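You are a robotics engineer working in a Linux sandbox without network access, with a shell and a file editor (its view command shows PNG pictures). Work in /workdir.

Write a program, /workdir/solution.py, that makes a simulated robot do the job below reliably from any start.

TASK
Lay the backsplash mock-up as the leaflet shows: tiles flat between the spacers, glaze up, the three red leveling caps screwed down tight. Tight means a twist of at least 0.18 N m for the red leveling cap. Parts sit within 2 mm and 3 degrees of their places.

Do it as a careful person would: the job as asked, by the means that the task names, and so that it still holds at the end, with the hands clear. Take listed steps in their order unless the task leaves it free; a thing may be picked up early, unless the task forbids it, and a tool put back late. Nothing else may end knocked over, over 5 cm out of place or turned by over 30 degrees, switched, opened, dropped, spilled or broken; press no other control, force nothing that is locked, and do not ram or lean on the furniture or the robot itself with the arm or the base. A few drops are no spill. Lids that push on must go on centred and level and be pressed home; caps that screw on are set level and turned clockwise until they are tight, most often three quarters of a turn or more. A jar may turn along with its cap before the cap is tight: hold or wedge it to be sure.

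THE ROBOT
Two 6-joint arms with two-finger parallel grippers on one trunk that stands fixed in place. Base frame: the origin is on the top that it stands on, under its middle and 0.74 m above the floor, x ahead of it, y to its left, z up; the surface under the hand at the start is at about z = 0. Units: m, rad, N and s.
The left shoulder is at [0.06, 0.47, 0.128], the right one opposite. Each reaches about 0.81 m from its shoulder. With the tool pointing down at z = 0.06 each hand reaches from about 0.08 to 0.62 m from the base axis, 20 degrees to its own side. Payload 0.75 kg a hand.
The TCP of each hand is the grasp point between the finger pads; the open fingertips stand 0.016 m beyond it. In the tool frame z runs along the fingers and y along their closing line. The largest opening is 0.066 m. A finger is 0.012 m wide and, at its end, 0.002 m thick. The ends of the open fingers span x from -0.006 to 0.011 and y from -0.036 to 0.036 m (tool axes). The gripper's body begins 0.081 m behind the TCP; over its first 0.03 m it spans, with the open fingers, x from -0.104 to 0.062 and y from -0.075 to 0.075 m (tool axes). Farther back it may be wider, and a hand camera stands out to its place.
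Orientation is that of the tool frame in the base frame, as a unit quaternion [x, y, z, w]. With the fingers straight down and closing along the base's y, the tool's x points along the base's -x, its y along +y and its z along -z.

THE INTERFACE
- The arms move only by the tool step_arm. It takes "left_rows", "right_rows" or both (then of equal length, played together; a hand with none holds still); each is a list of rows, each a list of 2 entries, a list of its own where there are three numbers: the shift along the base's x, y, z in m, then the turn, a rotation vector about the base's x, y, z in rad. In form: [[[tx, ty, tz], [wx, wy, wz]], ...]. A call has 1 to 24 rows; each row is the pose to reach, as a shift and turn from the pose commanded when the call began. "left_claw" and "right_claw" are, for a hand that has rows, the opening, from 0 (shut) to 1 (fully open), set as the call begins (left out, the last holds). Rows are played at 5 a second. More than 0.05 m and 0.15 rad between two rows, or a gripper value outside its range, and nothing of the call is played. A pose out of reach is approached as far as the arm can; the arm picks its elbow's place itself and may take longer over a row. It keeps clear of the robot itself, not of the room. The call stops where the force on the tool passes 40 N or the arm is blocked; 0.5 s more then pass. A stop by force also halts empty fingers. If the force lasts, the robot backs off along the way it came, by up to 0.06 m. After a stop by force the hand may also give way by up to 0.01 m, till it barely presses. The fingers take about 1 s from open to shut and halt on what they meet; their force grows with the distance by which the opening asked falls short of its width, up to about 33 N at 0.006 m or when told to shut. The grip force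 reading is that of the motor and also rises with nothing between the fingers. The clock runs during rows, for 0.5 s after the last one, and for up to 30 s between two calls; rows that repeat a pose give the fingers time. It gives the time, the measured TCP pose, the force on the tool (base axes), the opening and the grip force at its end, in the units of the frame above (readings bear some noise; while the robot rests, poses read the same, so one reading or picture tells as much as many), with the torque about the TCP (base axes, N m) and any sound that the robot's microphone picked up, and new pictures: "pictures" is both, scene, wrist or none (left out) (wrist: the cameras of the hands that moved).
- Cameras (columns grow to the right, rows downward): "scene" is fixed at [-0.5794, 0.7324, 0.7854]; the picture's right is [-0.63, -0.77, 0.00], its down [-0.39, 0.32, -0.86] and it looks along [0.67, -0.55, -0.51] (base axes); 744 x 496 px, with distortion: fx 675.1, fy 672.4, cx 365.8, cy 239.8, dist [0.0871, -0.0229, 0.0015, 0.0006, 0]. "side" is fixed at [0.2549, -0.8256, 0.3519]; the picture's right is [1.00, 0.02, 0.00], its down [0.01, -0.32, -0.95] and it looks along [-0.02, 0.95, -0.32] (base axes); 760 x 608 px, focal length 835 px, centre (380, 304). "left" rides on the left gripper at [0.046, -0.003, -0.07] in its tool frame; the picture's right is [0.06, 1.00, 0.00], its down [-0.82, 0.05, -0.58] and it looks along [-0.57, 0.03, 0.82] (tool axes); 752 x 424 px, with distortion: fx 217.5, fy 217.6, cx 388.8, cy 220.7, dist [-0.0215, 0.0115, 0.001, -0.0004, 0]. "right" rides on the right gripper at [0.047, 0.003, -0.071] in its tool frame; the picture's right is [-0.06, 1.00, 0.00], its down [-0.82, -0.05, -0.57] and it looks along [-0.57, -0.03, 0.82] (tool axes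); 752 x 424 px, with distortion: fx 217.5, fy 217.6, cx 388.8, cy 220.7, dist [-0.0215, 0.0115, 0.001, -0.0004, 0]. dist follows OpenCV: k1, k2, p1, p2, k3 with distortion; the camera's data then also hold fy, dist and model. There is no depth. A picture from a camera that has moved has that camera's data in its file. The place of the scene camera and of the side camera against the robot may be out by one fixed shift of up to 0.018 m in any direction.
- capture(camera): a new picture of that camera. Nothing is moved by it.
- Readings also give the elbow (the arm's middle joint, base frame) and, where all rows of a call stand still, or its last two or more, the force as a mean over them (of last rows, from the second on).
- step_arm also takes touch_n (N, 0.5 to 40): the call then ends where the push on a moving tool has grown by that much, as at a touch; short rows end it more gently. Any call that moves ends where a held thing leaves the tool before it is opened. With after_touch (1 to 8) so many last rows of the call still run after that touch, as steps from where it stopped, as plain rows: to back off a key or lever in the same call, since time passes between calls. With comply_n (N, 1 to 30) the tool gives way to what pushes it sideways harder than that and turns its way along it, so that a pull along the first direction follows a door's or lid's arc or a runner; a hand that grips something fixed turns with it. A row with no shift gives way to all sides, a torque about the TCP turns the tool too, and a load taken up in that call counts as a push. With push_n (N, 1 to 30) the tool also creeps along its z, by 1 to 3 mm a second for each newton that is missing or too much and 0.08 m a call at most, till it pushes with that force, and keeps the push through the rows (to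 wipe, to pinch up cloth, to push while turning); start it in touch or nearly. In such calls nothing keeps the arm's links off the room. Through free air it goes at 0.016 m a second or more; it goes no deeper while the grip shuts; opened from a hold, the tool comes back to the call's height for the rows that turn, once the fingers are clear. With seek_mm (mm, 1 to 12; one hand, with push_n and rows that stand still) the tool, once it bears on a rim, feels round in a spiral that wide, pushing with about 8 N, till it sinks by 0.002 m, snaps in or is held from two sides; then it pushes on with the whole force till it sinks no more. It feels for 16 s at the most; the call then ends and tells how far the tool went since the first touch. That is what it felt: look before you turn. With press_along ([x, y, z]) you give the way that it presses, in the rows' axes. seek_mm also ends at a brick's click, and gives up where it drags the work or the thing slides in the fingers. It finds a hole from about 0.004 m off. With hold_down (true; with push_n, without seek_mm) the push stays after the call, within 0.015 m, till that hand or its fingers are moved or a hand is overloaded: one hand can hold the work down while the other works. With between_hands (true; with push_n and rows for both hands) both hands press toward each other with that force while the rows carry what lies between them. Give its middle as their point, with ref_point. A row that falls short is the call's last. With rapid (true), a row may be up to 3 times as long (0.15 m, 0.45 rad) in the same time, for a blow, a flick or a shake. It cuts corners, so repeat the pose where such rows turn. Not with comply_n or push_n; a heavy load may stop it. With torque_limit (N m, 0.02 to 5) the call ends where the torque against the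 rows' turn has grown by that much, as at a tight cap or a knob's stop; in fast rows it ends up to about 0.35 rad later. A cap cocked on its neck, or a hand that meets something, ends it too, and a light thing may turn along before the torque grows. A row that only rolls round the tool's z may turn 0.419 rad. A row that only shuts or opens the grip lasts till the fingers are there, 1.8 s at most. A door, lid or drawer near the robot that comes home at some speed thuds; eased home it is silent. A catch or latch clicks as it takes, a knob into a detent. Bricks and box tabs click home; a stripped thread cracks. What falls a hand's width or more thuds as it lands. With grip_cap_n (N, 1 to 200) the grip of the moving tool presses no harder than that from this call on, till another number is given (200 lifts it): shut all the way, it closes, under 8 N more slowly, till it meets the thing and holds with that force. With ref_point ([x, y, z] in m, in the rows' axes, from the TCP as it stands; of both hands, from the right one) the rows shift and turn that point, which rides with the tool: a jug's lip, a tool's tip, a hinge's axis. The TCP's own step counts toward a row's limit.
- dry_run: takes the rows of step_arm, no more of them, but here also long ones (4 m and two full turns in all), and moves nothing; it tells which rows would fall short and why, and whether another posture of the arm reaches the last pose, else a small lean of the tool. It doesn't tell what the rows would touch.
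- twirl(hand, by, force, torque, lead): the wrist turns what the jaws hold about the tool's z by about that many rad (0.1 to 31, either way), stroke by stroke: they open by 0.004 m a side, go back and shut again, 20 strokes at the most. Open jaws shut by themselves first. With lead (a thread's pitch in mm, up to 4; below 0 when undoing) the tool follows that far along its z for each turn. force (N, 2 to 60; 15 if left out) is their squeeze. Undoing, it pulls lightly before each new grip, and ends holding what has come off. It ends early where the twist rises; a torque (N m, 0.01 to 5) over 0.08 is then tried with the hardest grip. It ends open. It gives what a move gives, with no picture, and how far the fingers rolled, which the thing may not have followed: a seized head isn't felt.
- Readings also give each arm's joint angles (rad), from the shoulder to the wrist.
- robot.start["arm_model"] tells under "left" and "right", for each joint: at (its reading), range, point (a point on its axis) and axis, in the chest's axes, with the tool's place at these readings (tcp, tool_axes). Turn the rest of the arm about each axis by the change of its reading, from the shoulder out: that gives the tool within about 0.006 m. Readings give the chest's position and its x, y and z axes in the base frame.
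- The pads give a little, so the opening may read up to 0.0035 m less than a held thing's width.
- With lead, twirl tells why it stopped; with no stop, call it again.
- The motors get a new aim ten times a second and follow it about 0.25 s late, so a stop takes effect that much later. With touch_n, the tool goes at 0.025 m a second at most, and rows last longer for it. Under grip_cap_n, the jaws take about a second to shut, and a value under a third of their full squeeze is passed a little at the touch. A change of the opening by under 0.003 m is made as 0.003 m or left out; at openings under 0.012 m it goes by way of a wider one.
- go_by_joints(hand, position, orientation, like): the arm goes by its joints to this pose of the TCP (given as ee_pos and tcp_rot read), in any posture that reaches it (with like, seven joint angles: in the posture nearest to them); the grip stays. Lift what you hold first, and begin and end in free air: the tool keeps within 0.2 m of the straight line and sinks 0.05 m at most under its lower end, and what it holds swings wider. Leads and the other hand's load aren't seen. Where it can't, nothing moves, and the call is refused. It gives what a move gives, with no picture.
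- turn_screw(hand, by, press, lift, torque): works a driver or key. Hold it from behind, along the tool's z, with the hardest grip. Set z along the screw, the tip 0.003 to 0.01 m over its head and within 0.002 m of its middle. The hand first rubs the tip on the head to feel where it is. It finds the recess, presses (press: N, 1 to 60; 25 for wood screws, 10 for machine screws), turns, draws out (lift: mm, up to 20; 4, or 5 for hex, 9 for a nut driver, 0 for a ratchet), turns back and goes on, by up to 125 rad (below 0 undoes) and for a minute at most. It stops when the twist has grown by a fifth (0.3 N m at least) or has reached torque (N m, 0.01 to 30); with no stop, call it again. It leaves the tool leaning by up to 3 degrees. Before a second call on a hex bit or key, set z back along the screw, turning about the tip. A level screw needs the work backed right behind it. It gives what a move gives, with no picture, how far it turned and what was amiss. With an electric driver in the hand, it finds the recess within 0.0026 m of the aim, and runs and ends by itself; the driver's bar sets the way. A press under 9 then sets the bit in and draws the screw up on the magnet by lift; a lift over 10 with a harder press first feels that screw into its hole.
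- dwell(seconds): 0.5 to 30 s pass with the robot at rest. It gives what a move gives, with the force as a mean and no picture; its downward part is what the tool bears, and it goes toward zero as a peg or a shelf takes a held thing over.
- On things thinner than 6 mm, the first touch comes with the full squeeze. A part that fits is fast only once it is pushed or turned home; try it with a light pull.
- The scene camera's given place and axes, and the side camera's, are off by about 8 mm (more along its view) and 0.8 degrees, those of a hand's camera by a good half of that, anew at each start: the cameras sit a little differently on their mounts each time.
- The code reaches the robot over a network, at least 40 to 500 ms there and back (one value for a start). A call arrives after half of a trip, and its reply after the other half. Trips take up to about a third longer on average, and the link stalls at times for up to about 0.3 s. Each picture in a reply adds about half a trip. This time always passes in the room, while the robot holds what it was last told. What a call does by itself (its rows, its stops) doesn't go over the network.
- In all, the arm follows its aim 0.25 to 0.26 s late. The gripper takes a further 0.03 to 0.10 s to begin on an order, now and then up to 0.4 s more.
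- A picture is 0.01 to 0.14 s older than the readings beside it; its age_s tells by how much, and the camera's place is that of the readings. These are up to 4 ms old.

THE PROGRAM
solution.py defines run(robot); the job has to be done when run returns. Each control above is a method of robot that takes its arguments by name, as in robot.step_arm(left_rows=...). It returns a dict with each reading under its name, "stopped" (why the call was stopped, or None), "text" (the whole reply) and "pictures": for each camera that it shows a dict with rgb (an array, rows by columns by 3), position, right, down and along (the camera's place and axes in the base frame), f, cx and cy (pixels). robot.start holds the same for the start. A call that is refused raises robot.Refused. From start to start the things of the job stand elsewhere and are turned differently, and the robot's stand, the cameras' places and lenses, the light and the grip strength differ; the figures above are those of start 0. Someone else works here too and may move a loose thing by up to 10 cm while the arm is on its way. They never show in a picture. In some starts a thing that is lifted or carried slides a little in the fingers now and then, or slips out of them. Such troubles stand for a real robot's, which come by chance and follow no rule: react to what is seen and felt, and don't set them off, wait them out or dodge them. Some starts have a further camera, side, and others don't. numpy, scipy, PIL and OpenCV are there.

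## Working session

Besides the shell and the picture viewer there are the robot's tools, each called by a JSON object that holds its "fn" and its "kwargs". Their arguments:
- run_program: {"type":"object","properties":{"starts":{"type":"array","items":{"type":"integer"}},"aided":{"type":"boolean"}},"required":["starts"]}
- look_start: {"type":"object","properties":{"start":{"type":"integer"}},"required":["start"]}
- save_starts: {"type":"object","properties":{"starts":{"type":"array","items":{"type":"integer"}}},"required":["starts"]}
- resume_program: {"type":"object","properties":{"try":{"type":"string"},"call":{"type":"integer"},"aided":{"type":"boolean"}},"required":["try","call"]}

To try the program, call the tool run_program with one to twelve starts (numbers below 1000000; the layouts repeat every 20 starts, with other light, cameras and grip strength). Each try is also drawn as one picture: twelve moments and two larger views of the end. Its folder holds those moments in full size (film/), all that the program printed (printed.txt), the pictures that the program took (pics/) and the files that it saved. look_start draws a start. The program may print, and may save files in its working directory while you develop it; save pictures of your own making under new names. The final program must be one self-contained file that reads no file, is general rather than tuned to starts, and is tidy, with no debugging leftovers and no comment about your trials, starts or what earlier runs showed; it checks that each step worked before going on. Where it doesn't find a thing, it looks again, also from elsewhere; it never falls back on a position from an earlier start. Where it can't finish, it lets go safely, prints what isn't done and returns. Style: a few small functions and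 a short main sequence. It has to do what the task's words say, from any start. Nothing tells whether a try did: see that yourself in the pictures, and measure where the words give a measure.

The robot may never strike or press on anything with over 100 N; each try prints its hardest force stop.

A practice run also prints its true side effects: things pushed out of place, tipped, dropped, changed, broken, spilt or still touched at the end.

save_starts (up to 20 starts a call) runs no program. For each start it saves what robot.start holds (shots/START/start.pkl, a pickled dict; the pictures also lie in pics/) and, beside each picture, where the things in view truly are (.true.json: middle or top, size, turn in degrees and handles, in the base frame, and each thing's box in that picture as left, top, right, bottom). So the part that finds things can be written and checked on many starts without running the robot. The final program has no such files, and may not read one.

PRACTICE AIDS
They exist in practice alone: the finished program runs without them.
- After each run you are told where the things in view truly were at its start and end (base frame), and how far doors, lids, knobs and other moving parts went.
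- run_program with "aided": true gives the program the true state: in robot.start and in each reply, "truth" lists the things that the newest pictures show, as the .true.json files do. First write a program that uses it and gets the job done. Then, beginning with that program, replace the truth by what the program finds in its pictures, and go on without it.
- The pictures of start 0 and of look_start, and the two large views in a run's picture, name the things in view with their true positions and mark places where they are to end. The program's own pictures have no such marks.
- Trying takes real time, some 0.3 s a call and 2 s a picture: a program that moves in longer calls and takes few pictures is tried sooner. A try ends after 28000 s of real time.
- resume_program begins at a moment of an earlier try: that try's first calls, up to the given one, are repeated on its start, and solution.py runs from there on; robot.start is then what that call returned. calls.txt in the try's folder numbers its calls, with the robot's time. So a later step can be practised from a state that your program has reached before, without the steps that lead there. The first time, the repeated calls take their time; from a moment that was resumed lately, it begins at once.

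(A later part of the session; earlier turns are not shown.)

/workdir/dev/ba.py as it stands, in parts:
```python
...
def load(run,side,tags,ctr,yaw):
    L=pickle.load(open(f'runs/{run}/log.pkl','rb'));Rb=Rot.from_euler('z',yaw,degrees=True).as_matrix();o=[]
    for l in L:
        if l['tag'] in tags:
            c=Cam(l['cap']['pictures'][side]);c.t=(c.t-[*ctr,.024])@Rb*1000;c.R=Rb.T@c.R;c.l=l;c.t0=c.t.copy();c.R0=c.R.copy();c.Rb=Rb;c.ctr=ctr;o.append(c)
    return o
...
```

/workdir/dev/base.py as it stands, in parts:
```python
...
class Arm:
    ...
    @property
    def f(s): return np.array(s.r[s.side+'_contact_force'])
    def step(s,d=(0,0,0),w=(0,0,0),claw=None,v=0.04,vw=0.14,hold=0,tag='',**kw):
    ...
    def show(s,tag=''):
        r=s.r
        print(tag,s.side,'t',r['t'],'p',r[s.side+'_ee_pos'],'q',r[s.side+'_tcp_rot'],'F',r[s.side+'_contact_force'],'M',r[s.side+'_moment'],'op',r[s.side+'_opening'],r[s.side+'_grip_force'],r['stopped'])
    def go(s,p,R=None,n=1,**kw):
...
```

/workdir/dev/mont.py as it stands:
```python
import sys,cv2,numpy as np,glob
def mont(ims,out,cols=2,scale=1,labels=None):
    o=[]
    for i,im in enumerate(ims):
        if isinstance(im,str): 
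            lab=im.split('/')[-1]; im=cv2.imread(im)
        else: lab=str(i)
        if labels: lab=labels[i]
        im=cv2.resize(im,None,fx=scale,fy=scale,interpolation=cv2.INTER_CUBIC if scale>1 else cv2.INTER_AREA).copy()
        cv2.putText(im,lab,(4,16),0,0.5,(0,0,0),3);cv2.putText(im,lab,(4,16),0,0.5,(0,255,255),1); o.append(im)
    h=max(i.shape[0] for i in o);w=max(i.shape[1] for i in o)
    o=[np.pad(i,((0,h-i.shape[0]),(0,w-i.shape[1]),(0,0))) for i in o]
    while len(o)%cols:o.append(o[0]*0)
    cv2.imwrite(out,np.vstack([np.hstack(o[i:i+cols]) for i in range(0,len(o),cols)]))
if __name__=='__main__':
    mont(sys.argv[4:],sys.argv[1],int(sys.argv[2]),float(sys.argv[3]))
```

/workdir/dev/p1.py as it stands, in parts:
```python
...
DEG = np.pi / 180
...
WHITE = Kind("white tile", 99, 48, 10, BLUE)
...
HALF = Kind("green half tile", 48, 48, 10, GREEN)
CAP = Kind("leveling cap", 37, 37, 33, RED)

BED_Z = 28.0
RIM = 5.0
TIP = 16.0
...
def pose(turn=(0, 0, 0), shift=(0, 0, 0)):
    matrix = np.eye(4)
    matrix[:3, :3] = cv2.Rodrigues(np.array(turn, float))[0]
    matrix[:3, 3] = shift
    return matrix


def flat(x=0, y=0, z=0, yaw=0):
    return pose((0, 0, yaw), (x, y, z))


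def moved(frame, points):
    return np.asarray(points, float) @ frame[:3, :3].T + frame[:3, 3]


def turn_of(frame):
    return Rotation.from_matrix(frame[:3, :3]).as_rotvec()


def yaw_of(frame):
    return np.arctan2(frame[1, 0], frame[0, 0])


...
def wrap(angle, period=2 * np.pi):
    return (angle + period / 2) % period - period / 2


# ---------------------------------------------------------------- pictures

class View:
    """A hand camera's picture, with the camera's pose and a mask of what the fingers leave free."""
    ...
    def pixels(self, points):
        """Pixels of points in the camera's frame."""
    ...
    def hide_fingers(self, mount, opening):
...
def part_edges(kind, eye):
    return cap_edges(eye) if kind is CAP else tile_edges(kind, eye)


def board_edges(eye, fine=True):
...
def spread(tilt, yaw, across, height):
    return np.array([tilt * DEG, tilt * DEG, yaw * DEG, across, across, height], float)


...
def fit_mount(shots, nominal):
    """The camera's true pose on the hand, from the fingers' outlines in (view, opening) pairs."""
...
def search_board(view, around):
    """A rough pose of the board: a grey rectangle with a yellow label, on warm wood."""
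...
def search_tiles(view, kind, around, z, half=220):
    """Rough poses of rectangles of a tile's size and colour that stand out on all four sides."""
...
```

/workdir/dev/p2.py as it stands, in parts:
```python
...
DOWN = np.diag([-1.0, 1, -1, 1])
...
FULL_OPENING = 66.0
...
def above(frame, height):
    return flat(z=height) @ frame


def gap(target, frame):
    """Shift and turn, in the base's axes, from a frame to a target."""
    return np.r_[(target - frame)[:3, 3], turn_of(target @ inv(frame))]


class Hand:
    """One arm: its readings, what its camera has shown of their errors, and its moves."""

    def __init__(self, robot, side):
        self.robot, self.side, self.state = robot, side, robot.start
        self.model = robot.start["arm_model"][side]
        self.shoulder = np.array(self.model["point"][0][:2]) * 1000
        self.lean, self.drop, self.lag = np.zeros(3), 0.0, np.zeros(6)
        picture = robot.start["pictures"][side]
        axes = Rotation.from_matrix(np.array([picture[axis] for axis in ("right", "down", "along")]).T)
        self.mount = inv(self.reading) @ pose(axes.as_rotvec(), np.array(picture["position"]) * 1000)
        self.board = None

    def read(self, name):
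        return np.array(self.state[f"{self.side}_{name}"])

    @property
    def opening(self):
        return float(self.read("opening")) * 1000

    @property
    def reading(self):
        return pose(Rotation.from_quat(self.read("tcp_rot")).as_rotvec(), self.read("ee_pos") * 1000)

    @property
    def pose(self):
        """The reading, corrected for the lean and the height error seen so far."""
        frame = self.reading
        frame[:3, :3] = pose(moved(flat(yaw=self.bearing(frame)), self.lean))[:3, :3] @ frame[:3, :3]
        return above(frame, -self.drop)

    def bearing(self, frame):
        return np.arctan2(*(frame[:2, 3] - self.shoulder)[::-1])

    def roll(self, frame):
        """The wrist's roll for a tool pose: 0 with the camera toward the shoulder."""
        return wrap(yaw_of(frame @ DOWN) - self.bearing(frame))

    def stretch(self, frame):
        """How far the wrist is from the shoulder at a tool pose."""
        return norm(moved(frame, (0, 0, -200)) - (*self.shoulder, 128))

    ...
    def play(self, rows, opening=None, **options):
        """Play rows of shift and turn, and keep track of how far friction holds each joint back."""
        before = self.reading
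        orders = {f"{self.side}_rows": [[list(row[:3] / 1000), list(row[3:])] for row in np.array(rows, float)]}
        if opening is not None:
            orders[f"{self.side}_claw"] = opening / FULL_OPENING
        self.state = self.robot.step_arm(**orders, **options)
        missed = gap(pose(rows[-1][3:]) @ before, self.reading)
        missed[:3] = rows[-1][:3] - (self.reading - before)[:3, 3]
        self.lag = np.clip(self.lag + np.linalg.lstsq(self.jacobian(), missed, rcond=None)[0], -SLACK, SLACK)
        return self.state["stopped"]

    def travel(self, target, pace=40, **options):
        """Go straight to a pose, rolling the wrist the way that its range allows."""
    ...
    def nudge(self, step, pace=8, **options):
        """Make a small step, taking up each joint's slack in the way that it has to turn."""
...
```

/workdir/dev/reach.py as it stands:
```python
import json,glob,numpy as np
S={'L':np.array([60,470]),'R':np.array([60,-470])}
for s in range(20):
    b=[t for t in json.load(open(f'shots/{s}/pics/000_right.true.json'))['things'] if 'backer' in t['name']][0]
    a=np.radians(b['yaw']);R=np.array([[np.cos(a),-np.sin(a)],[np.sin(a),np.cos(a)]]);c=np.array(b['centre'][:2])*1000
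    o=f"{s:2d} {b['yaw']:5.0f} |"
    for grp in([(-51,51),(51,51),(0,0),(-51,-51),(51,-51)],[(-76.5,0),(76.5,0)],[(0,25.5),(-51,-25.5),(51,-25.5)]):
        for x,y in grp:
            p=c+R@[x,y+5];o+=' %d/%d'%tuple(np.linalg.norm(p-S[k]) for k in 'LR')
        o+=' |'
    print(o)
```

```bash
cd /workdir; python - <<'EOF'
s=open('dev/p2.py').read()
s=s.replace('''        self.robot, self.side, self.state = robot, side, robot.start
''','''        self.robot, self.side = robot, side
        self.update(robot.start)
''')
s=s.replace('''        picture = robot.start["pictures"][side]
        axes = Rotation.from_matrix(np.array([picture[axis] for axis in ("right", "down", "along")]).T)
        self.mount = inv(self.reading) @ pose(axes.as_rotvec(), np.array(picture["position"]) * 1000)
        self.board = None
''','''        self.mount = self.nominal_mount = inv(self.reading) @ camera_of(robot.start["pictures"][side])
        self.board = None

    def update(self, state):
        self.state = state
        self.reading = pose(Rotation.from_quat(self.read("tcp_rot")).as_rotvec(), self.read("ee_pos") * 1000)
''')
s=s.replace('''    @property
    def reading(self):
        return pose(Rotation.from_quat(self.read("tcp_rot")).as_rotvec(), self.read("ee_pos") * 1000)

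''','')
s=s.replace("frame = self.reading\n","frame = self.reading.copy()\n")
s=s.replace("self.state = self.robot.step_arm(**orders, **options)","self.update(self.robot.step_arm(**orders, **options))")
s=s.replace('''class Hand:''','''def camera_of(picture):
    axes = Rotation.from_matrix(np.array([picture[axis] for axis in ("right", "down", "along")]).T)
    return pose(axes.as_rotvec(), np.array(picture["position"]) * 1000)


class Hand:''')
s+='''
    def settle(self, target, within=1.0, tries=6):
        """Nudge the tool till it is at a pose; tells the miss that is left, in mm."""
        for attempt in range(tries + 1):
            step = gap(target, self.pose)
            miss = max(norm(step[:2]), abs(step[2]), 80 * norm(step[3:]))
            if miss < within * (1 + 0.1 * attempt) or attempt == tries or self.nudge(step):
                return miss

    def reach(self, target, within=2.0, pace=40):
        if norm(gap(target, self.pose) / (1, 1, 1, 0.005, 0.005, 0.005)) > 30:
            self.travel(target, pace)
        return self.settle(target, within)

    def rise(self, z):
        """Lift the tool straight up to a height, if it is lower."""
        if self.pose[2, 3] < z - 5:
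            self.nudge(np.r_[0, 0, z - self.pose[2, 3], 0, 0, 0], pace=14)

    def jaws(self, opening, **options):
        self.play(np.zeros((3, 6)), opening, **options)

    def look(self):
        picture = self.robot.capture(camera=self.side)["pictures"][self.side]
        self.reading = camera_of(picture) @ inv(self.nominal_mount)
        view = View(picture, self.pose @ self.mount)
        view.hide_fingers(self.mount, self.opening)
        return view

    def calibrate(self):
        """Find how the camera sits on the hand, from the fingers at two openings."""
        shots = []
        for opening in (30, FULL_OPENING):
            self.jaws(opening)
            shots.insert(0, (View(self.robot.capture(camera=self.side)["pictures"][self.side]), self.opening))
        result = fit_mount(shots, self.nominal_mount)
        self.mount = result.frame
        return result.share > 0.8

    def level(self, view, frame, z=None):
        """Correct the hand's lean, and with z its height, by a thing that is known to lie level."""
        seen = inv(view.camera) @ frame
        self.lean += moved(flat(yaw=-self.bearing(self.reading)), np.cross(frame[:3, 2], (0, 0, 1)))
        if z is not None:
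            self.drop += (self.pose @ self.mount @ seen)[2, 3] - z
        view.camera = self.pose @ self.mount
        frame = view.camera @ seen
        return flat(*frame[:3, 3], yaw_of(frame))
'''
open('dev/p2.py','w').write(s)
EOF
cat > dev/dbg.py <<'EOF'


# ======== dev logging (not part of the final file)
import pickle, os, time
np.set_printoptions(suppress=True, linewidth=200, precision=1, floatmode='fixed')
os.makedirs('dbg', exist_ok=True)
_N = [0]; _LOG = []; _T = [0]
def say(*a): print('[%.0f]' % _T[0], *a, flush=True)
def six(T): return np.r_[T[:3, 3], np.degrees(turn_of(T @ flat(yaw=-yaw_of(T))))[:2], np.degrees(yaw_of(T))]
_look, _update, _fb, _fp = Hand.look, Hand.update, fit_board, fit_part
def _u(self, state):
    _T[0] = state['t']; _update(self, state)
    if state.get('stopped'): say('STOP', self.side, state['stopped'])
    t = state.get('text', '')
    for w in ('thud', 'click', 'crack', 'sound', 'heard'):
        if w in t: say('SOUND', t[max(0, t.find(w) - 60):t.find(w) + 80].replace('\n', ' | ')); break
Hand.update = _u
class _Cap:
    def __init__(s, robot): s.r = robot; s.last = None; s.calls = 0
    def __getattr__(s, k):
        a = getattr(s.r, k)
        if not callable(a): return a
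        def f(*x, **y):
            s.calls += 1; s.last = a(*x, **y); return s.last
        return f
def _l(self):
    v = _look(self); _N[0] += 1; v.n = _N[0]; r = self.robot.last; p = dict(r['pictures'][self.side])
    v.im = cv2.resize((v.rgb[:, :, ::-1] * (0.7 + 0.3 * v.free[..., None])).clip(0, 255).astype(np.uint8), None, fx=1.5, fy=1.5, interpolation=cv2.INTER_CUBIC)
    cv2.imwrite('dbg/%03d.jpg' % v.n, v.im); p['rgb'] = cv2.imencode('.png', p['rgb'])[1]
    v.truth = r.get('truth')
    v.log = dict(n=v.n, side=self.side, pic=p, reading=self.reading, pose=self.pose, mount=self.mount, opening=self.opening, truth=v.truth, fits=[], call=self.robot.calls, t=_T[0]); _LOG.append(v.log)
    return v
Hand.look = _l
def _draw(v, T, e, col):
    for u in v.pixels(moved(inv(v.camera) @ T, e[:, :3])):
        cv2.circle(v.im, tuple(np.round(((u + .5) * 1.5 - .5) * 16).astype(int)), 12, col, -1, cv2.LINE_AA, 4)
    cv2.imwrite('dbg/%03d.jpg' % v.n, v.im)
def fit_board(view, guess, laid, others, doubt):
    r = _fb(view, guess, laid, others, doubt); view.log['fits'].append(('board', view.camera, guess, [(k.name, f) for k, f in laid], [(k.name, f) for k, f in others], doubt, tuple(r)))
    _draw(view, r.frame, board_edges(moved(inv(r.frame), view.camera[:3, 3])), (0, 0, 255))
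    say(' #%d c%d board' % (view.n, view.log['call']), six(r.frame), 'd', six(inv(guess) @ r.frame), 'h%d %.2f' % (r.hits, r.share)); return r
def fit_part(view, kind, guess, doubt, others=()):
    r = _fp(view, kind, guess, doubt, others); view.log['fits'].append((kind.name, view.camera, guess, [(k.name, f) for k, f in others], doubt, tuple(r)))
    if r.share > .5 or len(view.log['fits']) < 2:
        _draw(view, r.frame, part_edges(kind, moved(inv(r.frame), view.camera[:3, 3])), (255, 0, 0) if kind is not CAP else (255, 255, 0))
        say(' #%d c%d' % (view.n, view.log['call']), kind.name, six(r.frame), 'd', six(inv(guess) @ r.frame), 'h%d %.2f' % (r.hits, r.share))
    return r
def truth_on_board(view):
    if not view.truth: return
    th = view.truth['things'] if isinstance(view.truth, dict) else view.truth
    b = [t for t in th if 'backer' in t['name']]
    if not b: return
    B = flat(*np.array(b[0]['centre'][:2]) * 1000, 28, b[0]['yaw'] * DEG) @ flat(0, 4.75)
    for t in th:
        if 'tile' in t['name'][-4:] or 'cap' in t['name']:
            p = moved(inv(B), np.array(t['centre']) * 1000)
            if abs(p[0]) < 140 and abs(p[1]) < 110: say('   truth', t['name'], p, wrap((t['yaw'] - b[0]['yaw']) * DEG, np.pi) / DEG // .1 / 10, t.get('tilt'))
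_run = run
def run(robot):
    t0 = time.time()
    try: _run(_Cap(robot))
    finally:
        pickle.dump(_LOG, open('log.pkl', 'wb')); say('real', round(time.time() - t0), 'cpu', round(time.process_time()))
EOF
cat > dev/e5.py <<'EOF'


def grip_on(kind):
    """The tool's pose on a part, in the part's frame."""
    along, depth = {CAP.name: (0, 16), HALF.name: (3.7, 4.5)}.get(kind.name, (-22, 4.5))
    return flat(along, 0, TIP - depth) @ DOWN

def run(robot):
    L,R=Hand(robot,'left'),Hand(robot,'right')
    R.travel(flat(250,-330,220)@DOWN)
    L.reach(flat(270,20,220)@DOWN,5)
    say(L.calibrate(),six(L.mount@inv(L.nominal_mount)))
    v=L.look();b=fit_board(v,search_board(v,(320,0)),[],[],spread(4,3,8,12));L.board=L.level(v,b.frame,BED_Z)
    laid=[]
    for slot in ((51,51),(-51,51)):
        L.rise(150);L.reach(flat(280,290,220)@DOWN,5)
        v=L.look();fs=[fit_part(v,WHITE,g,spread(1,3,4,5)) for g in search_tiles(v,WHITE,(340,290),26)[:5]]
        f=[f.frame for f in fs if f.share>.9][0]
        f=flat(*f[:3,3],yaw_of(f));f=min((f,f@flat(yaw=np.pi)),key=lambda f:abs(L.roll(f@grip_on(WHITE))))
        for h in (70,22):
            say('miss',L.reach(above(f@grip_on(WHITE),h),2))
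            v=L.look();f=L.level(v,fit_part(v,WHITE,f,spread(1.5,2,3,3)).frame)
        say('miss',L.settle(above(f@grip_on(WHITE),8),1.5),L.settle(f@grip_on(WHITE),.9),gap(f@grip_on(WHITE),L.pose)[:3])
        hold=inv(L.pose)@f
        L.jaws(0);say('grip',L.opening,L.read('grip_force'),gap(f@grip_on(WHITE),L.pose)[:3])
        L.rise(L.pose[2,3]+15);say('grip',L.opening)
        v=L.look();hold=inv(L.pose)@fit_part(v,WHITE,L.pose@hold,spread(3,1,2,2)).frame;say('hold',six(inv(hold@grip_on(WHITE))))
        L.rise(108)
        sx=np.sign(slot[0]);off=flat(3*sx,3,16)
        turn=min((flat(),flat(yaw=np.pi)),key=lambda t:L.stretch(L.board@flat(*slot)@t@grip_on(WHITE)))
        tgt=lambda:L.board@flat(*slot)@off@turn@inv(hold)
        say('stretch',L.stretch(above(tgt(),50)))
        for h in (50,12):
            say('miss',L.reach(above(tgt(),h),2,30),L.opening)
            v=L.look();hold=inv(L.pose)@fit_part(v,WHITE,L.pose@hold,spread(3,1,2,2)).frame;say('hold',six(inv(hold@grip_on(WHITE))))
            L.board=L.level(v,fit_board(v,L.board,laid,[(WHITE,L.pose@hold)],spread(2,2,5,5)).frame,BED_Z)
        say('miss',L.settle(tgt(),.9),gap(tgt(),L.pose)[:3])
        L.jaws(56);L.rise(L.pose[2,3]+35);L.jaws(66)
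        t=L.board@flat(*slot)@off@turn
        def check(t):
            v=L.look();L.board=L.level(v,fit_board(v,L.board,laid,[(WHITE,t)],spread(1,1,2,2)).frame,BED_Z)
            t=fit_part(v,WHITE,t,spread(4,2,2,3)).frame;say('in slot',six(inv(L.board@flat(*slot,10))@t@turn));truth_on_board(v);return t
        t=check(t)
        L.jaws(0)
        P=L.board@flat(slot[0]-12*sx,slot[1]-2,15)@turn@flat(3.7,0,TIP)@DOWN
        L.settle(above(P,8),1.5);L.settle(above(P,1),1.5);p0=L.pose
        def rep(tag): say(tag,moved(inv(L.board),moved(L.pose,(3.7,0,TIP))),L.read('contact_force'),L.state['stopped'])
        rep('before')
        L.play(np.zeros((8,6)),push_n=4);rep('pressed');say(L.state['text'][-400:])
        for d in ((-6*sx,0),(0,-6)):
            w=L.board[:3,:3]@[*d,0]
            L.play([np.r_[w*k/6,0,0,0] for k in (1,2,3,4,5,6,6,6)],push_n=4);rep('dragged')
        L.rise(L.pose[2,3]+35);rep('up');L.jaws(66)
        L.settle(above(L.board@flat(*slot,10)@turn@grip_on(WHITE),40),3)
        t=check(L.board@flat(*slot,10)@turn)
        laid.append((WHITE,flat(*slot,10)))
    L.rise(150)
EOF
cat dev/p1.py dev/p2.py dev/e5.py dev/dbg.py > solution.py; python -c "import solution" ; rm -rf dbg; python dev/reach.py
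```

```text
 0   -94 | 506/598 589/507 519/531 449/563 541/465 | 455/602 586/461 | 533/541 462/570 552/474 |
 1   -93 | 525/622 605/535 534/553 464/580 553/485 | 473/622 599/486 | 549/565 478/589 565/496 |
 2   176 | 614/506 564/459 544/526 532/595 474/555 | 588/563 507/499 | 566/503 552/572 496/531 |
 3   -83 | 533/630 621/556 552/559 485/570 580/487 | 484/620 622/501 | 564/575 495/584 589/503 |
 4   -89 | 515/607 601/522 532/537 463/561 557/468 | 465/605 600/472 | 544/550 474/571 567/480 |
 5   169 | 605/485 548/454 533/516 528/580 462/554 | 583/542 491/500 | 554/491 547/556 483/529 |
 6   -91 | 536/602 620/517 550/532 480/556 572/463 | 485/600 617/467 | 563/545 493/566 583/475 |
 7   173 | 608/489 557/450 538/515 528/581 467/548 | 583/546 500/493 | 559/491 547/558 489/524 |
 8  -168 | 598/531 572/460 534/532 503/604 472/543 | 560/584 518/486 | 558/513 526/585 497/521 |
 9   -90 | 513/627 596/542 526/557 456/581 548/488 | 462/625 593/492 | 540/570 469/591 559/500 |
10     2 | 465/574 519/623 534/553 558/483 604/541 | 502/517 575/597 | 512/575 535/505 582/561 |
11   -92 | 497/609 581/519 511/541 442/571 535/474 | 446/612 579/472 | 524/552 454/579 545/484 |
12   173 | 625/508 569/463 554/530 547/597 483/560 | 602/565 512/504 | 575/506 566/575 504/536 |
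13   177 | 583/523 535/479 513/545 501/613 443/575 | 557/580 478/519 | 535/522 521/590 466/551 |
14     3 | 436/595 489/643 505/573 530/503 574/559 | 473/538 545/615 | 483/595 506/526 552/579 |
15   -93 | 534/620 613/533 543/551 472/576 561/482 | 481/620 607/484 | 557/563 486/586 573/494 |
16    -2 | 446/584 504/625 516/556 537/489 586/536 | 480/527 560/593 | 494/579 513/512 565/558 |
17   -19 | 489/532 563/547 561/487 567/430 633/449 | 511/480 616/505 | 543/512 547/456 615/473 |
18   179 | 622/500 577/447 552/515 536/585 484/540 | 592/556 520/484 | 575/493 557/563 507/517 |
19   -85 | 553/574 644/497 577/502 511/518 608/431 | 507/566 648/444 | 587/518 520/530 615/446 |
```

{"fn": "run_program", "kwargs": {"starts": [10,16], "aided": true}}

```text
start 10: the program ran to its end; ended at 141 s after 94 calls; force stops 0; side effects: none; picture: runs/007_start10/film.png
truly, at the start (base frame, m): tile backer board middle [0.334, 0.006, 0.032], turned 2.0 degrees; white field tile middle [0.268, 0.366, 0.021], turned -90.0 degrees; white field tile middle [0.268, 0.234, 0.021], turned -90.0 degrees; white field tile middle [0.35, 0.234, 0.021], turned -90.0 degrees; white field tile middle [0.432, 0.366, 0.021], turned -90.0 degrees; green accent tile middle [0.35, 0.366, 0.021], turned -90.0 degrees; green half tile middle [0.392, -0.232, 0.021], turned 15.0 degrees; green half tile middle [0.391, -0.307, 0.021], turned -81.0 degrees; red leveling cap middle [0.29, -0.206, 0.026], turned -81.0 degrees; red leveling cap middle [0.301, -0.277, 0.026], turned -81.0 degrees; red leveling cap middle [0.311, -0.348, 0.026], turned -81.0 degrees; black accent tile middle [0.432, 0.234, 0.021], turned -90.0 degrees; wide tile carrier middle [0.35, 0.3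, 0.008], turned -90.0 degrees; small tile carrier middle [0.345, -0.271, 0.008], turned -81.0 degrees; tile leaflet middle [0.619, -0.003, 0.133], turned -89.0 degrees; orange crew t-shirt middle [0.557, -0.418, 0.044], its own corners (two of the hem, then the upper outer ends) [[0.463, -0.425, 0.003], [0.567, -0.399, 0.002], [0.476, -0.546, 0.012], [0.488, -0.358, 0.001]], the middle of its top edge [0.667, -0.449, 0.005], 12% lying open
truly, at the end (base frame, m): tile backer board middle [0.334, 0.006, 0.032], turned 2.0 degrees; white field tile middle [0.268, 0.366, 0.021], turned -90.0 degrees; white field tile middle [0.382, 0.066, 0.038], turned 1.0 degrees; white field tile middle [0.281, 0.06, 0.035], turned 2.0 degrees; white field tile middle [0.432, 0.366, 0.021], turned -90.0 degrees; green accent tile middle [0.35, 0.366, 0.021], turned -90.0 degrees; green half tile middle [0.392, -0.232, 0.021], turned 15.0 degrees; green half tile middle [0.391, -0.307, 0.021], turned -81.0 degrees; red leveling cap middle [0.29, -0.206, 0.026], turned -81.0 degrees; red leveling cap middle [0.301, -0.277, 0.026], turned -81.0 degrees; red leveling cap middle [0.311, -0.348, 0.026], turned -81.0 degrees; small tile carrier middle [0.345, -0.271, 0.008], turned -81.0 degrees; black accent tile middle [0.432, 0.234, 0.021], turned -90.0 degrees; wide tile carrier middle [0.35, 0.3, 0.008], turned -90.0 degrees; tile leaflet middle [0.619, -0.003, 0.133], turned -89.0 degrees; orange crew t-shirt middle [0.557, -0.418, 0.044], its own corners (two of the hem, then the upper outer ends) [[0.463, -0.425, 0.003], [0.567, -0.399, 0.002], [0.476, -0.546, 0.012], [0.488, -0.358, 0.001]], the middle of its top edge [0.667, -0.449, 0.005], 12% lying open
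00
[87] miss 0.39221335068680563
[87]  #12 c59 white tile [351.3 238.4  23.4  -0.1   0.1 -90.2] d [ 0.1  0.6 -0.3 -0.1 -0.1  0.1] h143 0.99
[92] miss 1.2874784209617331 0.7361638090547683 [-0.7 -0.1  0.5]
[94] grip 47.1 32.6 [-0.7  0.5 -0.2]
[96] grip 47.1
[96]  #13 c66 white tile [353.4 239.5  38.7  -1.6  -0.1 -91.4] d [-3.1  0.5 -0.4  0.2 -1.4 -1.1] h114 0.97
[96] hold [-3.3 -0.0 -0.3  0.3  1.5 -1.6]
[98] stretch 481.3066309681231
[106] miss 2.071256850413704 47.1
[106]  #14 c72 white tile [281.3  71.8  91.6   0.5   2.0   1.8] d [ 1.9 -0.0 -0.4  0.3  1.6  0.3] h64 0.56
[106] hold [-1.1  0.1 -0.1  0.6 -0.1 -1.3]
[106]  #14 c72 board [335.8  19.4  28.7  -0.1  -0.2   1.8] d [ 0.9 -0.5  0.7 -0.1 -0.2  0.1] h287 0.75
[110] miss 0.7414992928623292 47.1
[110]  #15 c76 white tile [279.4  72.2  56.0  -0.8   0.3   1.5] d [-0.1  0.1 -0.0 -0.9  0.4 -0.0] h81 0.69
[110] hold [-1.0 -0.2 -0.0 -0.3 -0.6 -1.4]
[110]  #15 c76 board [336.1  20.0  27.6   0.1  -0.0   2.0] d [ 0.6  0.5 -0.4  0.1 -0.0  0.2] h238 0.68
[112] miss 0.8375089728214009 [-0.0  0.6 -0.7]
[117]  #16 c81 board [335.7  19.9  27.8  -0.0  -0.1   1.9] d [-0.3  0.0 -0.2 -0.1 -0.1 -0.1] h321 0.66
[117]  #16 c81 white tile [282.4  69.5  38.7  -0.2  -0.2   1.8] d [ 2.1 -2.5 -5.3 -0.2 -0.1 -0.2] h136 0.95
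[117] in slot [-0.6  0.3  0.7 -0.2 -0.2 -0.1]
[117]    truth white field tile [50.1 53.5 10.0] -1.1 6
[117]    truth white field tile [-52.1  51.1   7.0] 0.0 0
[124] before [-38.6  48.9  15.2] [ 0.2 -0.6  1.8] None
[127] pressed [-38.8  49.1  11.9] [0.5 1.0 2.3] None
[127] 5, -0.2]
right_mean force: [0.03, 0.11, 0.04]
right_moment: [-0.02, 0.02, -0.02]
right_opening: 0.0661
right_grip_force: 0.1
right_joint angles: [0.627, -0.414, 0.0, 1.997, 0.007, 1.555, 0.623]
right_elbow: [0.0057, -0.5089, 0.4269]
left joints allow a turn about the tool's z of: [4.014, -1.92]
chest position: [0.0001, 0.0002, 0.1279]
chest axes: [[1.0, 0.0, 0.0], [0.0, 1.0, 0.0], [0.0, 0.0, 1.0]]
[129] dragged [-38.4  48.6  11.6] [-6.0  7.4  6.6] None
[132] dragged [-36.5  45.1  11.7] [-5.7  8.1  5.9] None
[133] up [-36.0  43.5  40.3] [ 0.7 -1.3 -2.7] None
[138]  #17 c93 board [335.9  19.7  28.3   0.0  -0.0   1.9] d [ 0.2 -0.3  0.3  0.0 -0.0 -0.0] h322 0.61
[138]  #17 c93 white tile [283.5  68.9  38.2   0.2  -0.3   1.9] d [ 0.4 -0.4  0.2  0.2 -0.3  0.0] h132 0.92
[138] in slot [ 0.2 -0.2  0.2  0.2 -0.3  0.1]
[138]    truth white field tile [50.1 53.5 10.0] -1.1 6
[138]    truth white field tile [-51.1  51.1   7.0] 0.0 0
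[141] real 172 cpu 5

start 16: the program ran to its end; ended at 127 s after 105 calls; force stops 0; side effects: none; picture: runs/007_start16/film.png
truly, at the start (base frame, m): tile backer board middle [0.318, 0.018, 0.032], turned -2.0 degrees; white field tile middle [0.267, 0.373, 0.021], turned -99.0 degrees; white field tile middle [0.246, 0.243, 0.021], turned -99.0 degrees; white field tile middle [0.327, 0.23, 0.021], turned -99.0 degrees; white field tile middle [0.429, 0.347, 0.021], turned -99.0 degrees; green accent tile middle [0.348, 0.36, 0.021], turned -99.0 degrees; green half tile middle [0.39, -0.244, 0.021], turned -6.0 degrees; green half tile middle [0.361, -0.31, 0.021], turned -108.0 degrees; red leveling cap middle [0.333, -0.181, 0.026], turned 173.0 degrees; red leveling cap middle [0.293, -0.243, 0.026], turned -108.0 degrees; red leveling cap middle [0.272, -0.312, 0.026], turned -108.0 degrees; black accent tile middle [0.408, 0.217, 0.021], turned -99.0 degrees; small tile carrier middle [0.336, -0.257, 0.008], turned -108.0 degrees; wide tile carrier middle [0.337, 0.295, 0.008], turned -99.0 degrees; tile leaflet middle [0.606, 0.024, 0.133], turned -96.0 degrees; orange crew t-shirt middle [0.557, -0.418, 0.044], its own corners (two of the hem, then the upper outer ends) [[0.463, -0.425, 0.003], [0.567, -0.399, 0.002], [0.476, -0.546, 0.012], [0.488, -0.358, 0.001]], the middle of its top edge [0.667, -0.449, 0.005], 12% lying open
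truly, at the end (base frame, m): tile backer board middle [0.318, 0.018, 0.032], turned -2.0 degrees; white field tile middle [0.267, 0.373, 0.021], turned -99.0 degrees; white field tile middle [0.246, 0.243, 0.021], turned -99.0 degrees; white field tile middle [0.269, 0.078, 0.038], turned -2.0 degrees; white field tile middle [0.372, 0.075, 0.038], turned -4.0 degrees; green accent tile middle [0.348, 0.36, 0.021], turned -99.0 degrees; green half tile middle [0.39, -0.244, 0.021], turned -6.0 degrees; green half tile middle [0.361, -0.31, 0.021], turned -108.0 degrees; red leveling cap middle [0.333, -0.181, 0.026], turned 173.0 degrees; red leveling cap middle [0.293, -0.243, 0.026], turned -108.0 degrees; red leveling cap middle [0.272, -0.312, 0.026], turned -108.0 degrees; small tile carrier middle [0.336, -0.257, 0.008], turned -108.0 degrees; black accent tile middle [0.408, 0.217, 0.021], turned -99.0 degrees; wide tile carrier middle [0.337, 0.295, 0.008], turned -99.0 degrees; tile leaflet middle [0.606, 0.024, 0.133], turned -96.0 degrees; orange crew t-shirt middle [0.557, -0.418, 0.044], its own corners (two of the hem, then the upper outer ends) [[0.463, -0.425, 0.003], [0.567, -0.399, 0.002], [0.476, -0.546, 0.012], [0.488, -0.358, 0.001]], the middle of its top edge [0.667, -0.449, 0.005], 12% lying open
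4 1.00
[80] miss 1.8116610309747756
[80]  #12 c67 white tile [326.5 230.6  24.4   0.4   0.1 -96.3] d [-0.0  0.3 -0.3 -0.1  0.4  0.3] h144 1.00
[88] miss 1.6822131467711898 1.0317077112923314 [-1.0  0.4 -0.4]
[89] grip 47.1 32.8 [0.0 0.1 0.3]
[90] grip 47.1
[90]  #13 c78 white tile [325.3 233.6  38.9  -1.7   0.8 -95.8] d [-0.6  1.7  1.0 -0.1 -2.1  0.4] h100 0.84
[90] hold [-1.3 -0.5 -0.2 -0.2  1.9  0.2]
[92] stretch 473.5203783680481
[99] miss 0.5210090923134488 47.1
[99]  #14 c84 white tile [265.8  74.8  93.5  -0.2   1.9  -0.3] d [ 1.7 -0.2 -0.2 -0.0  1.9  0.1] h70 0.60
[99] hold [ 0.8 -0.3  0.4 -0.2  0.0  0.3]
[99]  #14 c84 board [317.8  25.7  27.7   0.1  -0.0   0.1] d [-0.7  4.2 -0.3  0.1 -0.0  0.3] h310 0.84
[101] miss 1.639795179176088 47.1
[101]  #15 c87 white tile [263.0  81.0  56.8  -0.2   0.0   0.2] d [-0.1 -0.1  0.4 -0.1  0.2  0.1] h70 0.60
[101] hold [ 0.8 -0.2  0.8 -0.3 -0.2  0.3]
[101]  #15 c87 board [318.7  26.3  27.8   0.0  -0.2   0.4] d [ 0.9  0.7 -0.2  0.0 -0.2  0.2] h237 0.65
[102] miss 0.551247213827604 [-0.5 -0.1  0.1]
[106]  #16 c92 board [318.2  25.9  28.3  -0.0   0.0   0.2] d [-0.4 -0.4  0.3 -0.0  0.0 -0.1] h292 0.62
[106]  #16 c92 white tile [266.2  79.0  41.4   5.9   0.5   1.1] d [ 1.9 -0.9 -2.6  5.9  0.4  0.7] h139 0.97
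[106] in slot [-0.8  2.3  3.4  5.9  0.4  0.8]
[106]    truth white field tile [-51.1  53.5  10.0] 1.0 6
[106]    truth white field tile [52.0 54.1 10.0] -2.1 6
[112] before [-39.3  47.9  15.8] [ 2.7 -6.3 -0.7] None
[115] pressed [-38.1  46.4  13.9] [ 1.8 -2.6  7.2] None
[115] .2, 0.9]
right_mean force: [-0.07, 0.01, -0.1]
right_moment: [0.01, 0.01, -0.02]
right_opening: 0.066
right_grip_force: 0.0
right_joint angles: [0.62, -0.403, 0.0, 1.99, 0.005, 1.552, 0.625]
right_elbow: [0.0091, -0.5069, 0.4268]
left joints allow a turn about the tool's z of: [4.014, -1.92]
chest position: [0.0, 0.0001, 0.128]
chest axes: [[1.0, 0.0, 0.0001], [0.0, 1.0, 0.0], [-0.0001, 0.0, 1.0]]
[117] dragged [-37.7  46.1  13.9] [-4.6  5.9  6.4] None
[119] dragged [-34.9  42.2  13.5] [-5.3  6.6  5.3] None
[120] up [-33.6  43.0  37.6] [ 0.3 -1.2 -3.4] None
[125]  #17 c104 board [317.9  25.7  27.9   0.0   0.0   0.2] d [-0.3 -0.2 -0.1  0.0  0.0 -0.0] h323 0.63
[125]  #17 c104 white tile [266.6  78.3  41.1   6.1   0.3   0.9] d [-0.4  1.6  3.1  6.1  0.3  0.7] h134 0.93
[125] in slot [-0.2  1.9  3.1  6.1  0.3  0.7]
[125]    truth white field tile [-51.1  53.5  10.0] 0.0 6
[125]    truth white field tile [52.0 54.1 10.0] -2.1 6
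[127] real 171 cpu 5
```

```bash
cd /workdir; grep -E "^\[" runs/007_start16/printed.txt | head -42 | cut -c1-170; ls runs/007_start16; python dev/mont.py pics/a.png 2 0.8 runs/007_start16/dbg/0{13,15,16,17}.jpg
```

```text
[7] True [ 2.4 -1.7 -2.9 -0.6  0.1  0.0]
[7]  #1 c7 board [311.4  20.0  27.1  -1.1   1.6  -1.0] d [ 3.4  0.0 -0.9 -1.1  1.6 -1.0] h536 0.82
[12]  #2 c10 white tile [421.9 348.0  27.9  -0.3  -0.7  82.5] d [-0.6  3.4  1.9 -0.7  0.2  2.5] h144 1.00
[12]  #2 c10 white tile [325.5 229.1  26.8   0.1  -0.7  82.8] d [ 1.5  1.7  0.8 -0.6 -0.2  2.8] h129 1.00
[12]  #2 c10 white tile [245.1 239.5  26.0   0.1  -0.0  82.7] d [ 1.8  0.7 -0.0 -0.0 -0.1  2.7] h144 1.00
[12]  #2 c10 white tile [261.7 369.0  26.4   0.3  -0.0  82.7] d [ 0.2  0.8  0.4  0.0 -0.3  2.7] h144 1.00
[18] miss 1.6342995012570587
[18]  #3 c14 white tile [429.8 347.9  25.0  -0.3   0.0 -96.6] d [-0.9  7.8 -2.8  0.0 -0.3  0.9] h139 0.97
[20] miss 1.6154909110340638
[20]  #4 c17 white tile [429.5 347.9  24.2   0.2  -0.0 -96.5] d [ 0.5 -0.3 -0.7  0.0  0.2  0.1] h144 1.00
[24] miss 0.4927553849003503 0.5665230540187591 [ 0.5 -0.2 -0.3]
[26] grip 47.300000000000004 32.8 [ 1.4 -0.3  0.8]
[27] grip 47.300000000000004
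[27]  #5 c24 white tile [427.4 348.7  38.5   1.6   0.7 -96.0] d [ 0.5  1.0  3.5 -0.2  1.4  0.6] h100 0.86
[27] hold [ 0.9 -1.3  3.8 -0.4 -1.5  0.3]
[29] stretch 516.5150910408166
[35] miss 2.1845599112492238 47.300000000000004
[35]  #6 c30 white tile [371.2  76.3  89.4   0.9  -1.1  -0.3] d [ 0.7 -0.8 -2.0  0.6 -1.3  0.7] h91 0.79
[35] hold [ 1.3 -0.2  1.2  0.2 -0.2  0.9]
[35]  #6 c30 board [318.9  21.5  27.4  -0.0  -0.3  -0.1] d [ 2.1 -2.2 -0.6 -0.0 -0.3  0.9] h212 0.80
[38] miss 1.2574827525590588 47.300000000000004
[38]  #7 c33 white tile [372.3  76.5  55.1  -0.0   0.1  -0.3] d [-0.1 -0.1  0.4  0.1  0.1 -0.0] h88 0.76
[38] hold [ 1.3 -0.0  1.6  0.3 -0.3  0.9]
[38]  #7 c33 board [319.3  21.9  28.4  -0.1   0.0   0.2] d [ 0.8  0.3  0.4 -0.1  0.0  0.3] h146 0.70
[44] miss 1.7619861021594674 [-0.9 -1.5  0.2]
[48]  #8 c43 board [318.7  21.7  27.8   0.1   0.0   0.0] d [-0.7 -0.3 -0.2  0.1  0.0 -0.2] h249 0.78
[48]  #8 c43 white tile [373.5  77.4  44.2   0.4   0.5  -0.2] d [ 0.3  1.3  0.2  0.4  0.5 -0.4] h126 0.88
[48] in slot [ 3.8  4.7  6.2  0.4  0.5 -0.3]
[48]    truth white field tile [54.9 55.2 12.0] 0.0 0
[55] before [39.7 48.3 16.4] [ 0.6 -1.1  1.8] None
[57] pressed [39.4 48.0 15.9] [-1.0 -1.0  6.3] None
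[57] 0.3, -0.3]
[60] dragged [39.0 48.1 15.8] [ 5.9 -7.7  6.5] None
[62] dragged [34.8 47.0 14.1] [-3.2  5.2  5.9] None
[63] up [34.4 45.8 41.7] [ 0.7 -0.5 -3.3] None
[66]  #9 c56 board [318.5  21.6  28.2   0.0   0.0  -0.1] d [-0.2 -0.0  0.2  0.0  0.0 -0.1] h253 0.70
[66]  #9 c56 white tile [369.6  75.6  41.5   5.1   0.6  -1.3] d [-0.1  3.0  3.5  5.1  0.6 -1.3] h131 0.91
[66] in slot [-0.1  3.2  3.5  5.1  0.6 -1.2]
[66]    truth white field tile [52.0 54.1 10.0] -2.1 6
[72]  #10 c60 white tile [324.8 229.2  26.2   0.1  -0.4  82.6] d [ 1.4  0.4  0.2 -0.4 -0.1  2.6] h132 1.00
[72]  #10 c60 white tile [244.4 239.5  25.6   0.1  -0.2  82.8] d [ 1.7  1.4 -0.4 -0.2 -0.1  2.8] h144 1.00
[72]  #10 c60 white tile [260.9 369.1  26.4   0.3  -0.0  82.7] d [ 0.2 -0.3  0.4  0.0 -0.3  2.7] h144 1.00
calls.txt
dbg
film
film.png
log.pkl
pics
printed.txt
solution.py
```

View /workdir/pics/a.png

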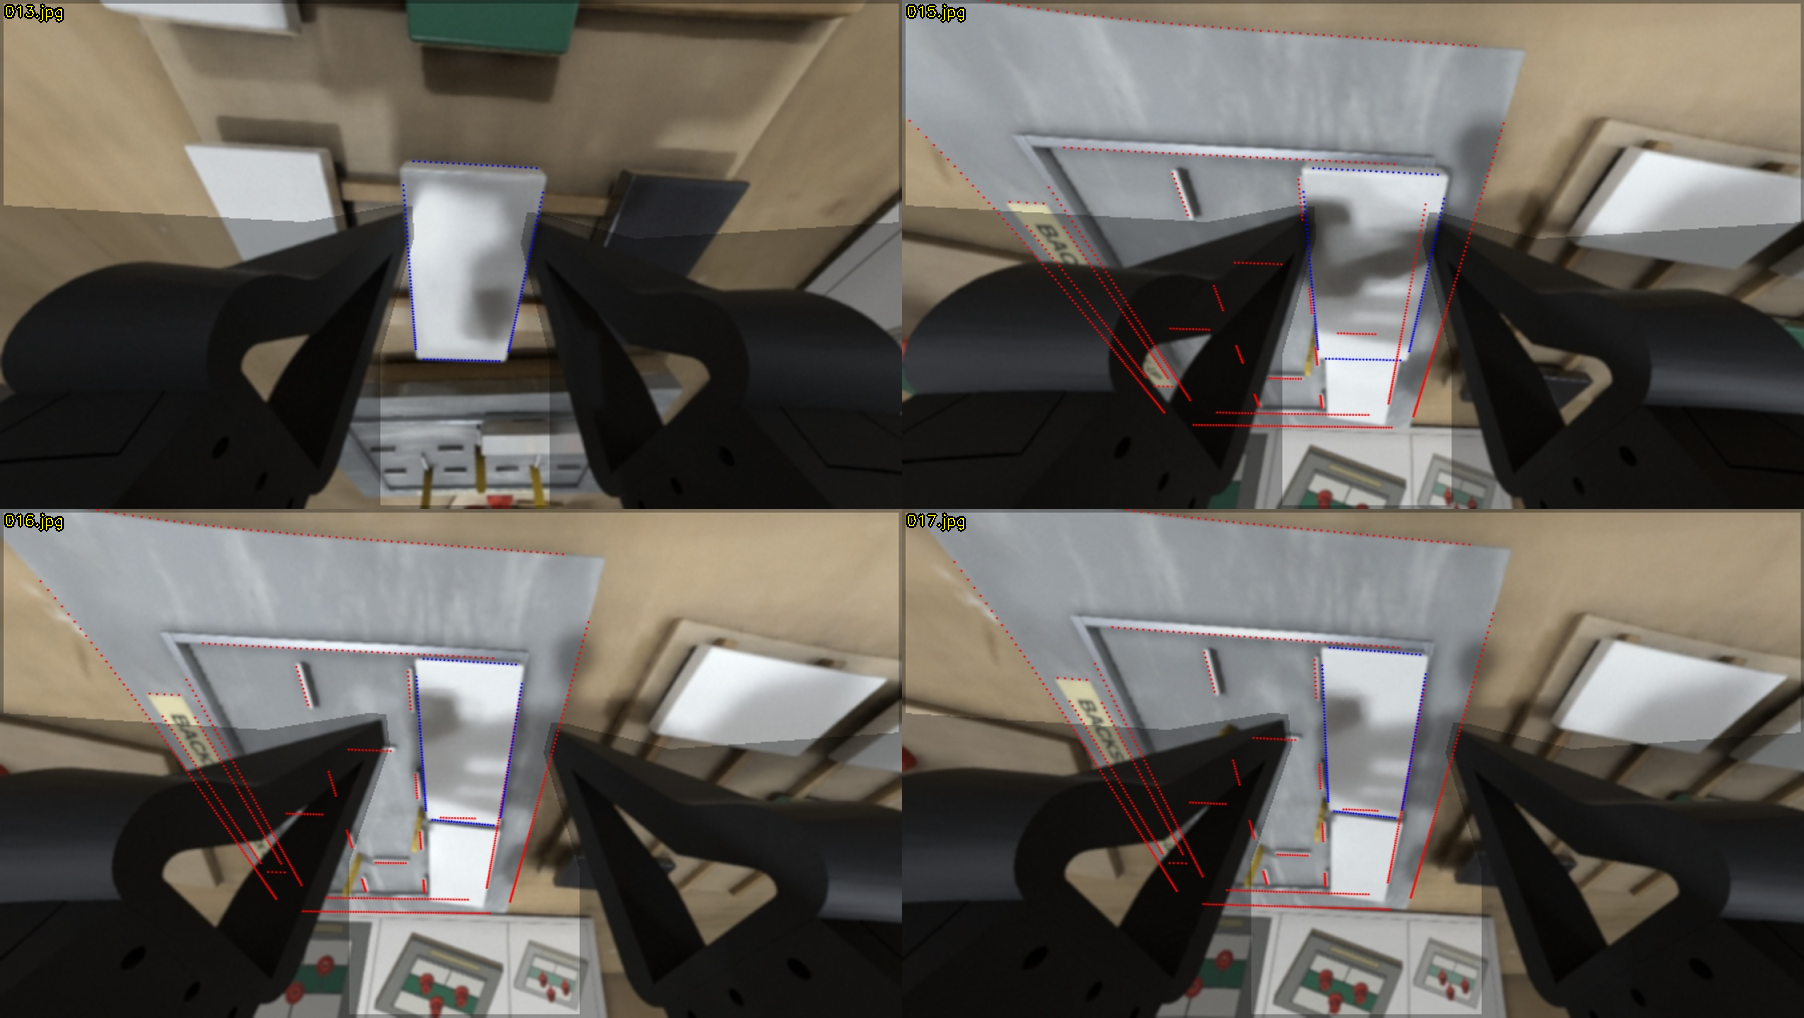

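```bash
cd /workdir; sed -i 's/^BED_Z = 28.0/BED_Z = 30.0/' dev/p1.py; sed -n 40,45p runs/007_start16/calls.txt; cat > dev/e6.py <<'EOF'

def grip_on(kind):
    along, depth = {CAP.name: (0, 16), HALF.name: (3.7, 4.5)}.get(kind.name, (-22, 4.5))
    return flat(along, 0, TIP - depth) @ DOWN
def run(robot):
    log=pickle.load(open('/workdir/runs/007_start16/log.pkl','rb'))[7]
    say(list(robot.start))
    s0=pickle.load(open('/workdir/shots/16/start.pkl','rb'));now=robot.start;robot.start=s0
    L=Hand(robot,'left');L.mount=log['mount'];L.update(robot.dwell(seconds=.5))
    L.lean=moved(flat(yaw=-L.bearing(L.reading)),turn_of(log['pose']@inv(log['reading'])));L.drop=(log['reading']-log['pose'])[2,3]
    L.board=log['fits'][0][-1][0];slot=(51,51);sx=1;laid=[];turn=flat()
    def check(t):
        v=L.look();L.board=L.level(v,fit_board(v,L.board,laid,[(WHITE,t)],spread(1,1,2,2)).frame,BED_Z)
        t=fit_part(v,WHITE,t,spread(4,2,2,3)).frame;say('in slot',six(inv(L.board@flat(*slot,10))@t@turn));truth_on_board(v);return t
    t=check(log['fits'][1][-1][0])
    L.jaws(0)
    P=L.board@flat(slot[0]-12*sx,slot[1]-2,15)@turn@flat(3.7,0,TIP)@DOWN
    L.settle(above(P,8),1.5);L.settle(above(P,1),1.5);p0=L.pose
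    def rep(tag): say(tag,moved(inv(L.board),moved(L.pose,(3.7,0,TIP))),L.read('contact_force'),L.state['stopped'])
    rep('before')
    L.play(np.zeros((8,6)),push_n=3);rep('pressed');say(L.state['text'][:300])
    for d in [(-3*sx,0)]*5+[(0,-3)]*5:
        w=L.board[:3,:3]@[*d,0]
        L.play([np.r_[w*k/2,0,0,0] for k in (1,2,2)],push_n=3);rep('dragged %s'%(d,));v=L.look();truth_on_board(v)
    L.rise(L.pose[2,3]+35);rep('up');L.jaws(66)
    L.settle(above(L.board@flat(*slot,10)@turn@grip_on(WHITE),40),3)
    t=check(L.board@flat(*slot,10)@turn)
EOF
sed -i 's/np.array(b\[0\]\[.centre.\]\[:2\]) \* 1000, 28,/np.array(b[0]["centre"][:2]) * 1000, 30,/' dev/dbg.py
cat dev/p1.py dev/p2.py dev/e6.py dev/dbg.py > solution.py
```

```text
40 45.2 s step_arm
41 46.4 s step_arm
42 47.9 s step_arm
43 48.0 s capture
44 50.4 s step_arm
45 51.8 s step_arm
```

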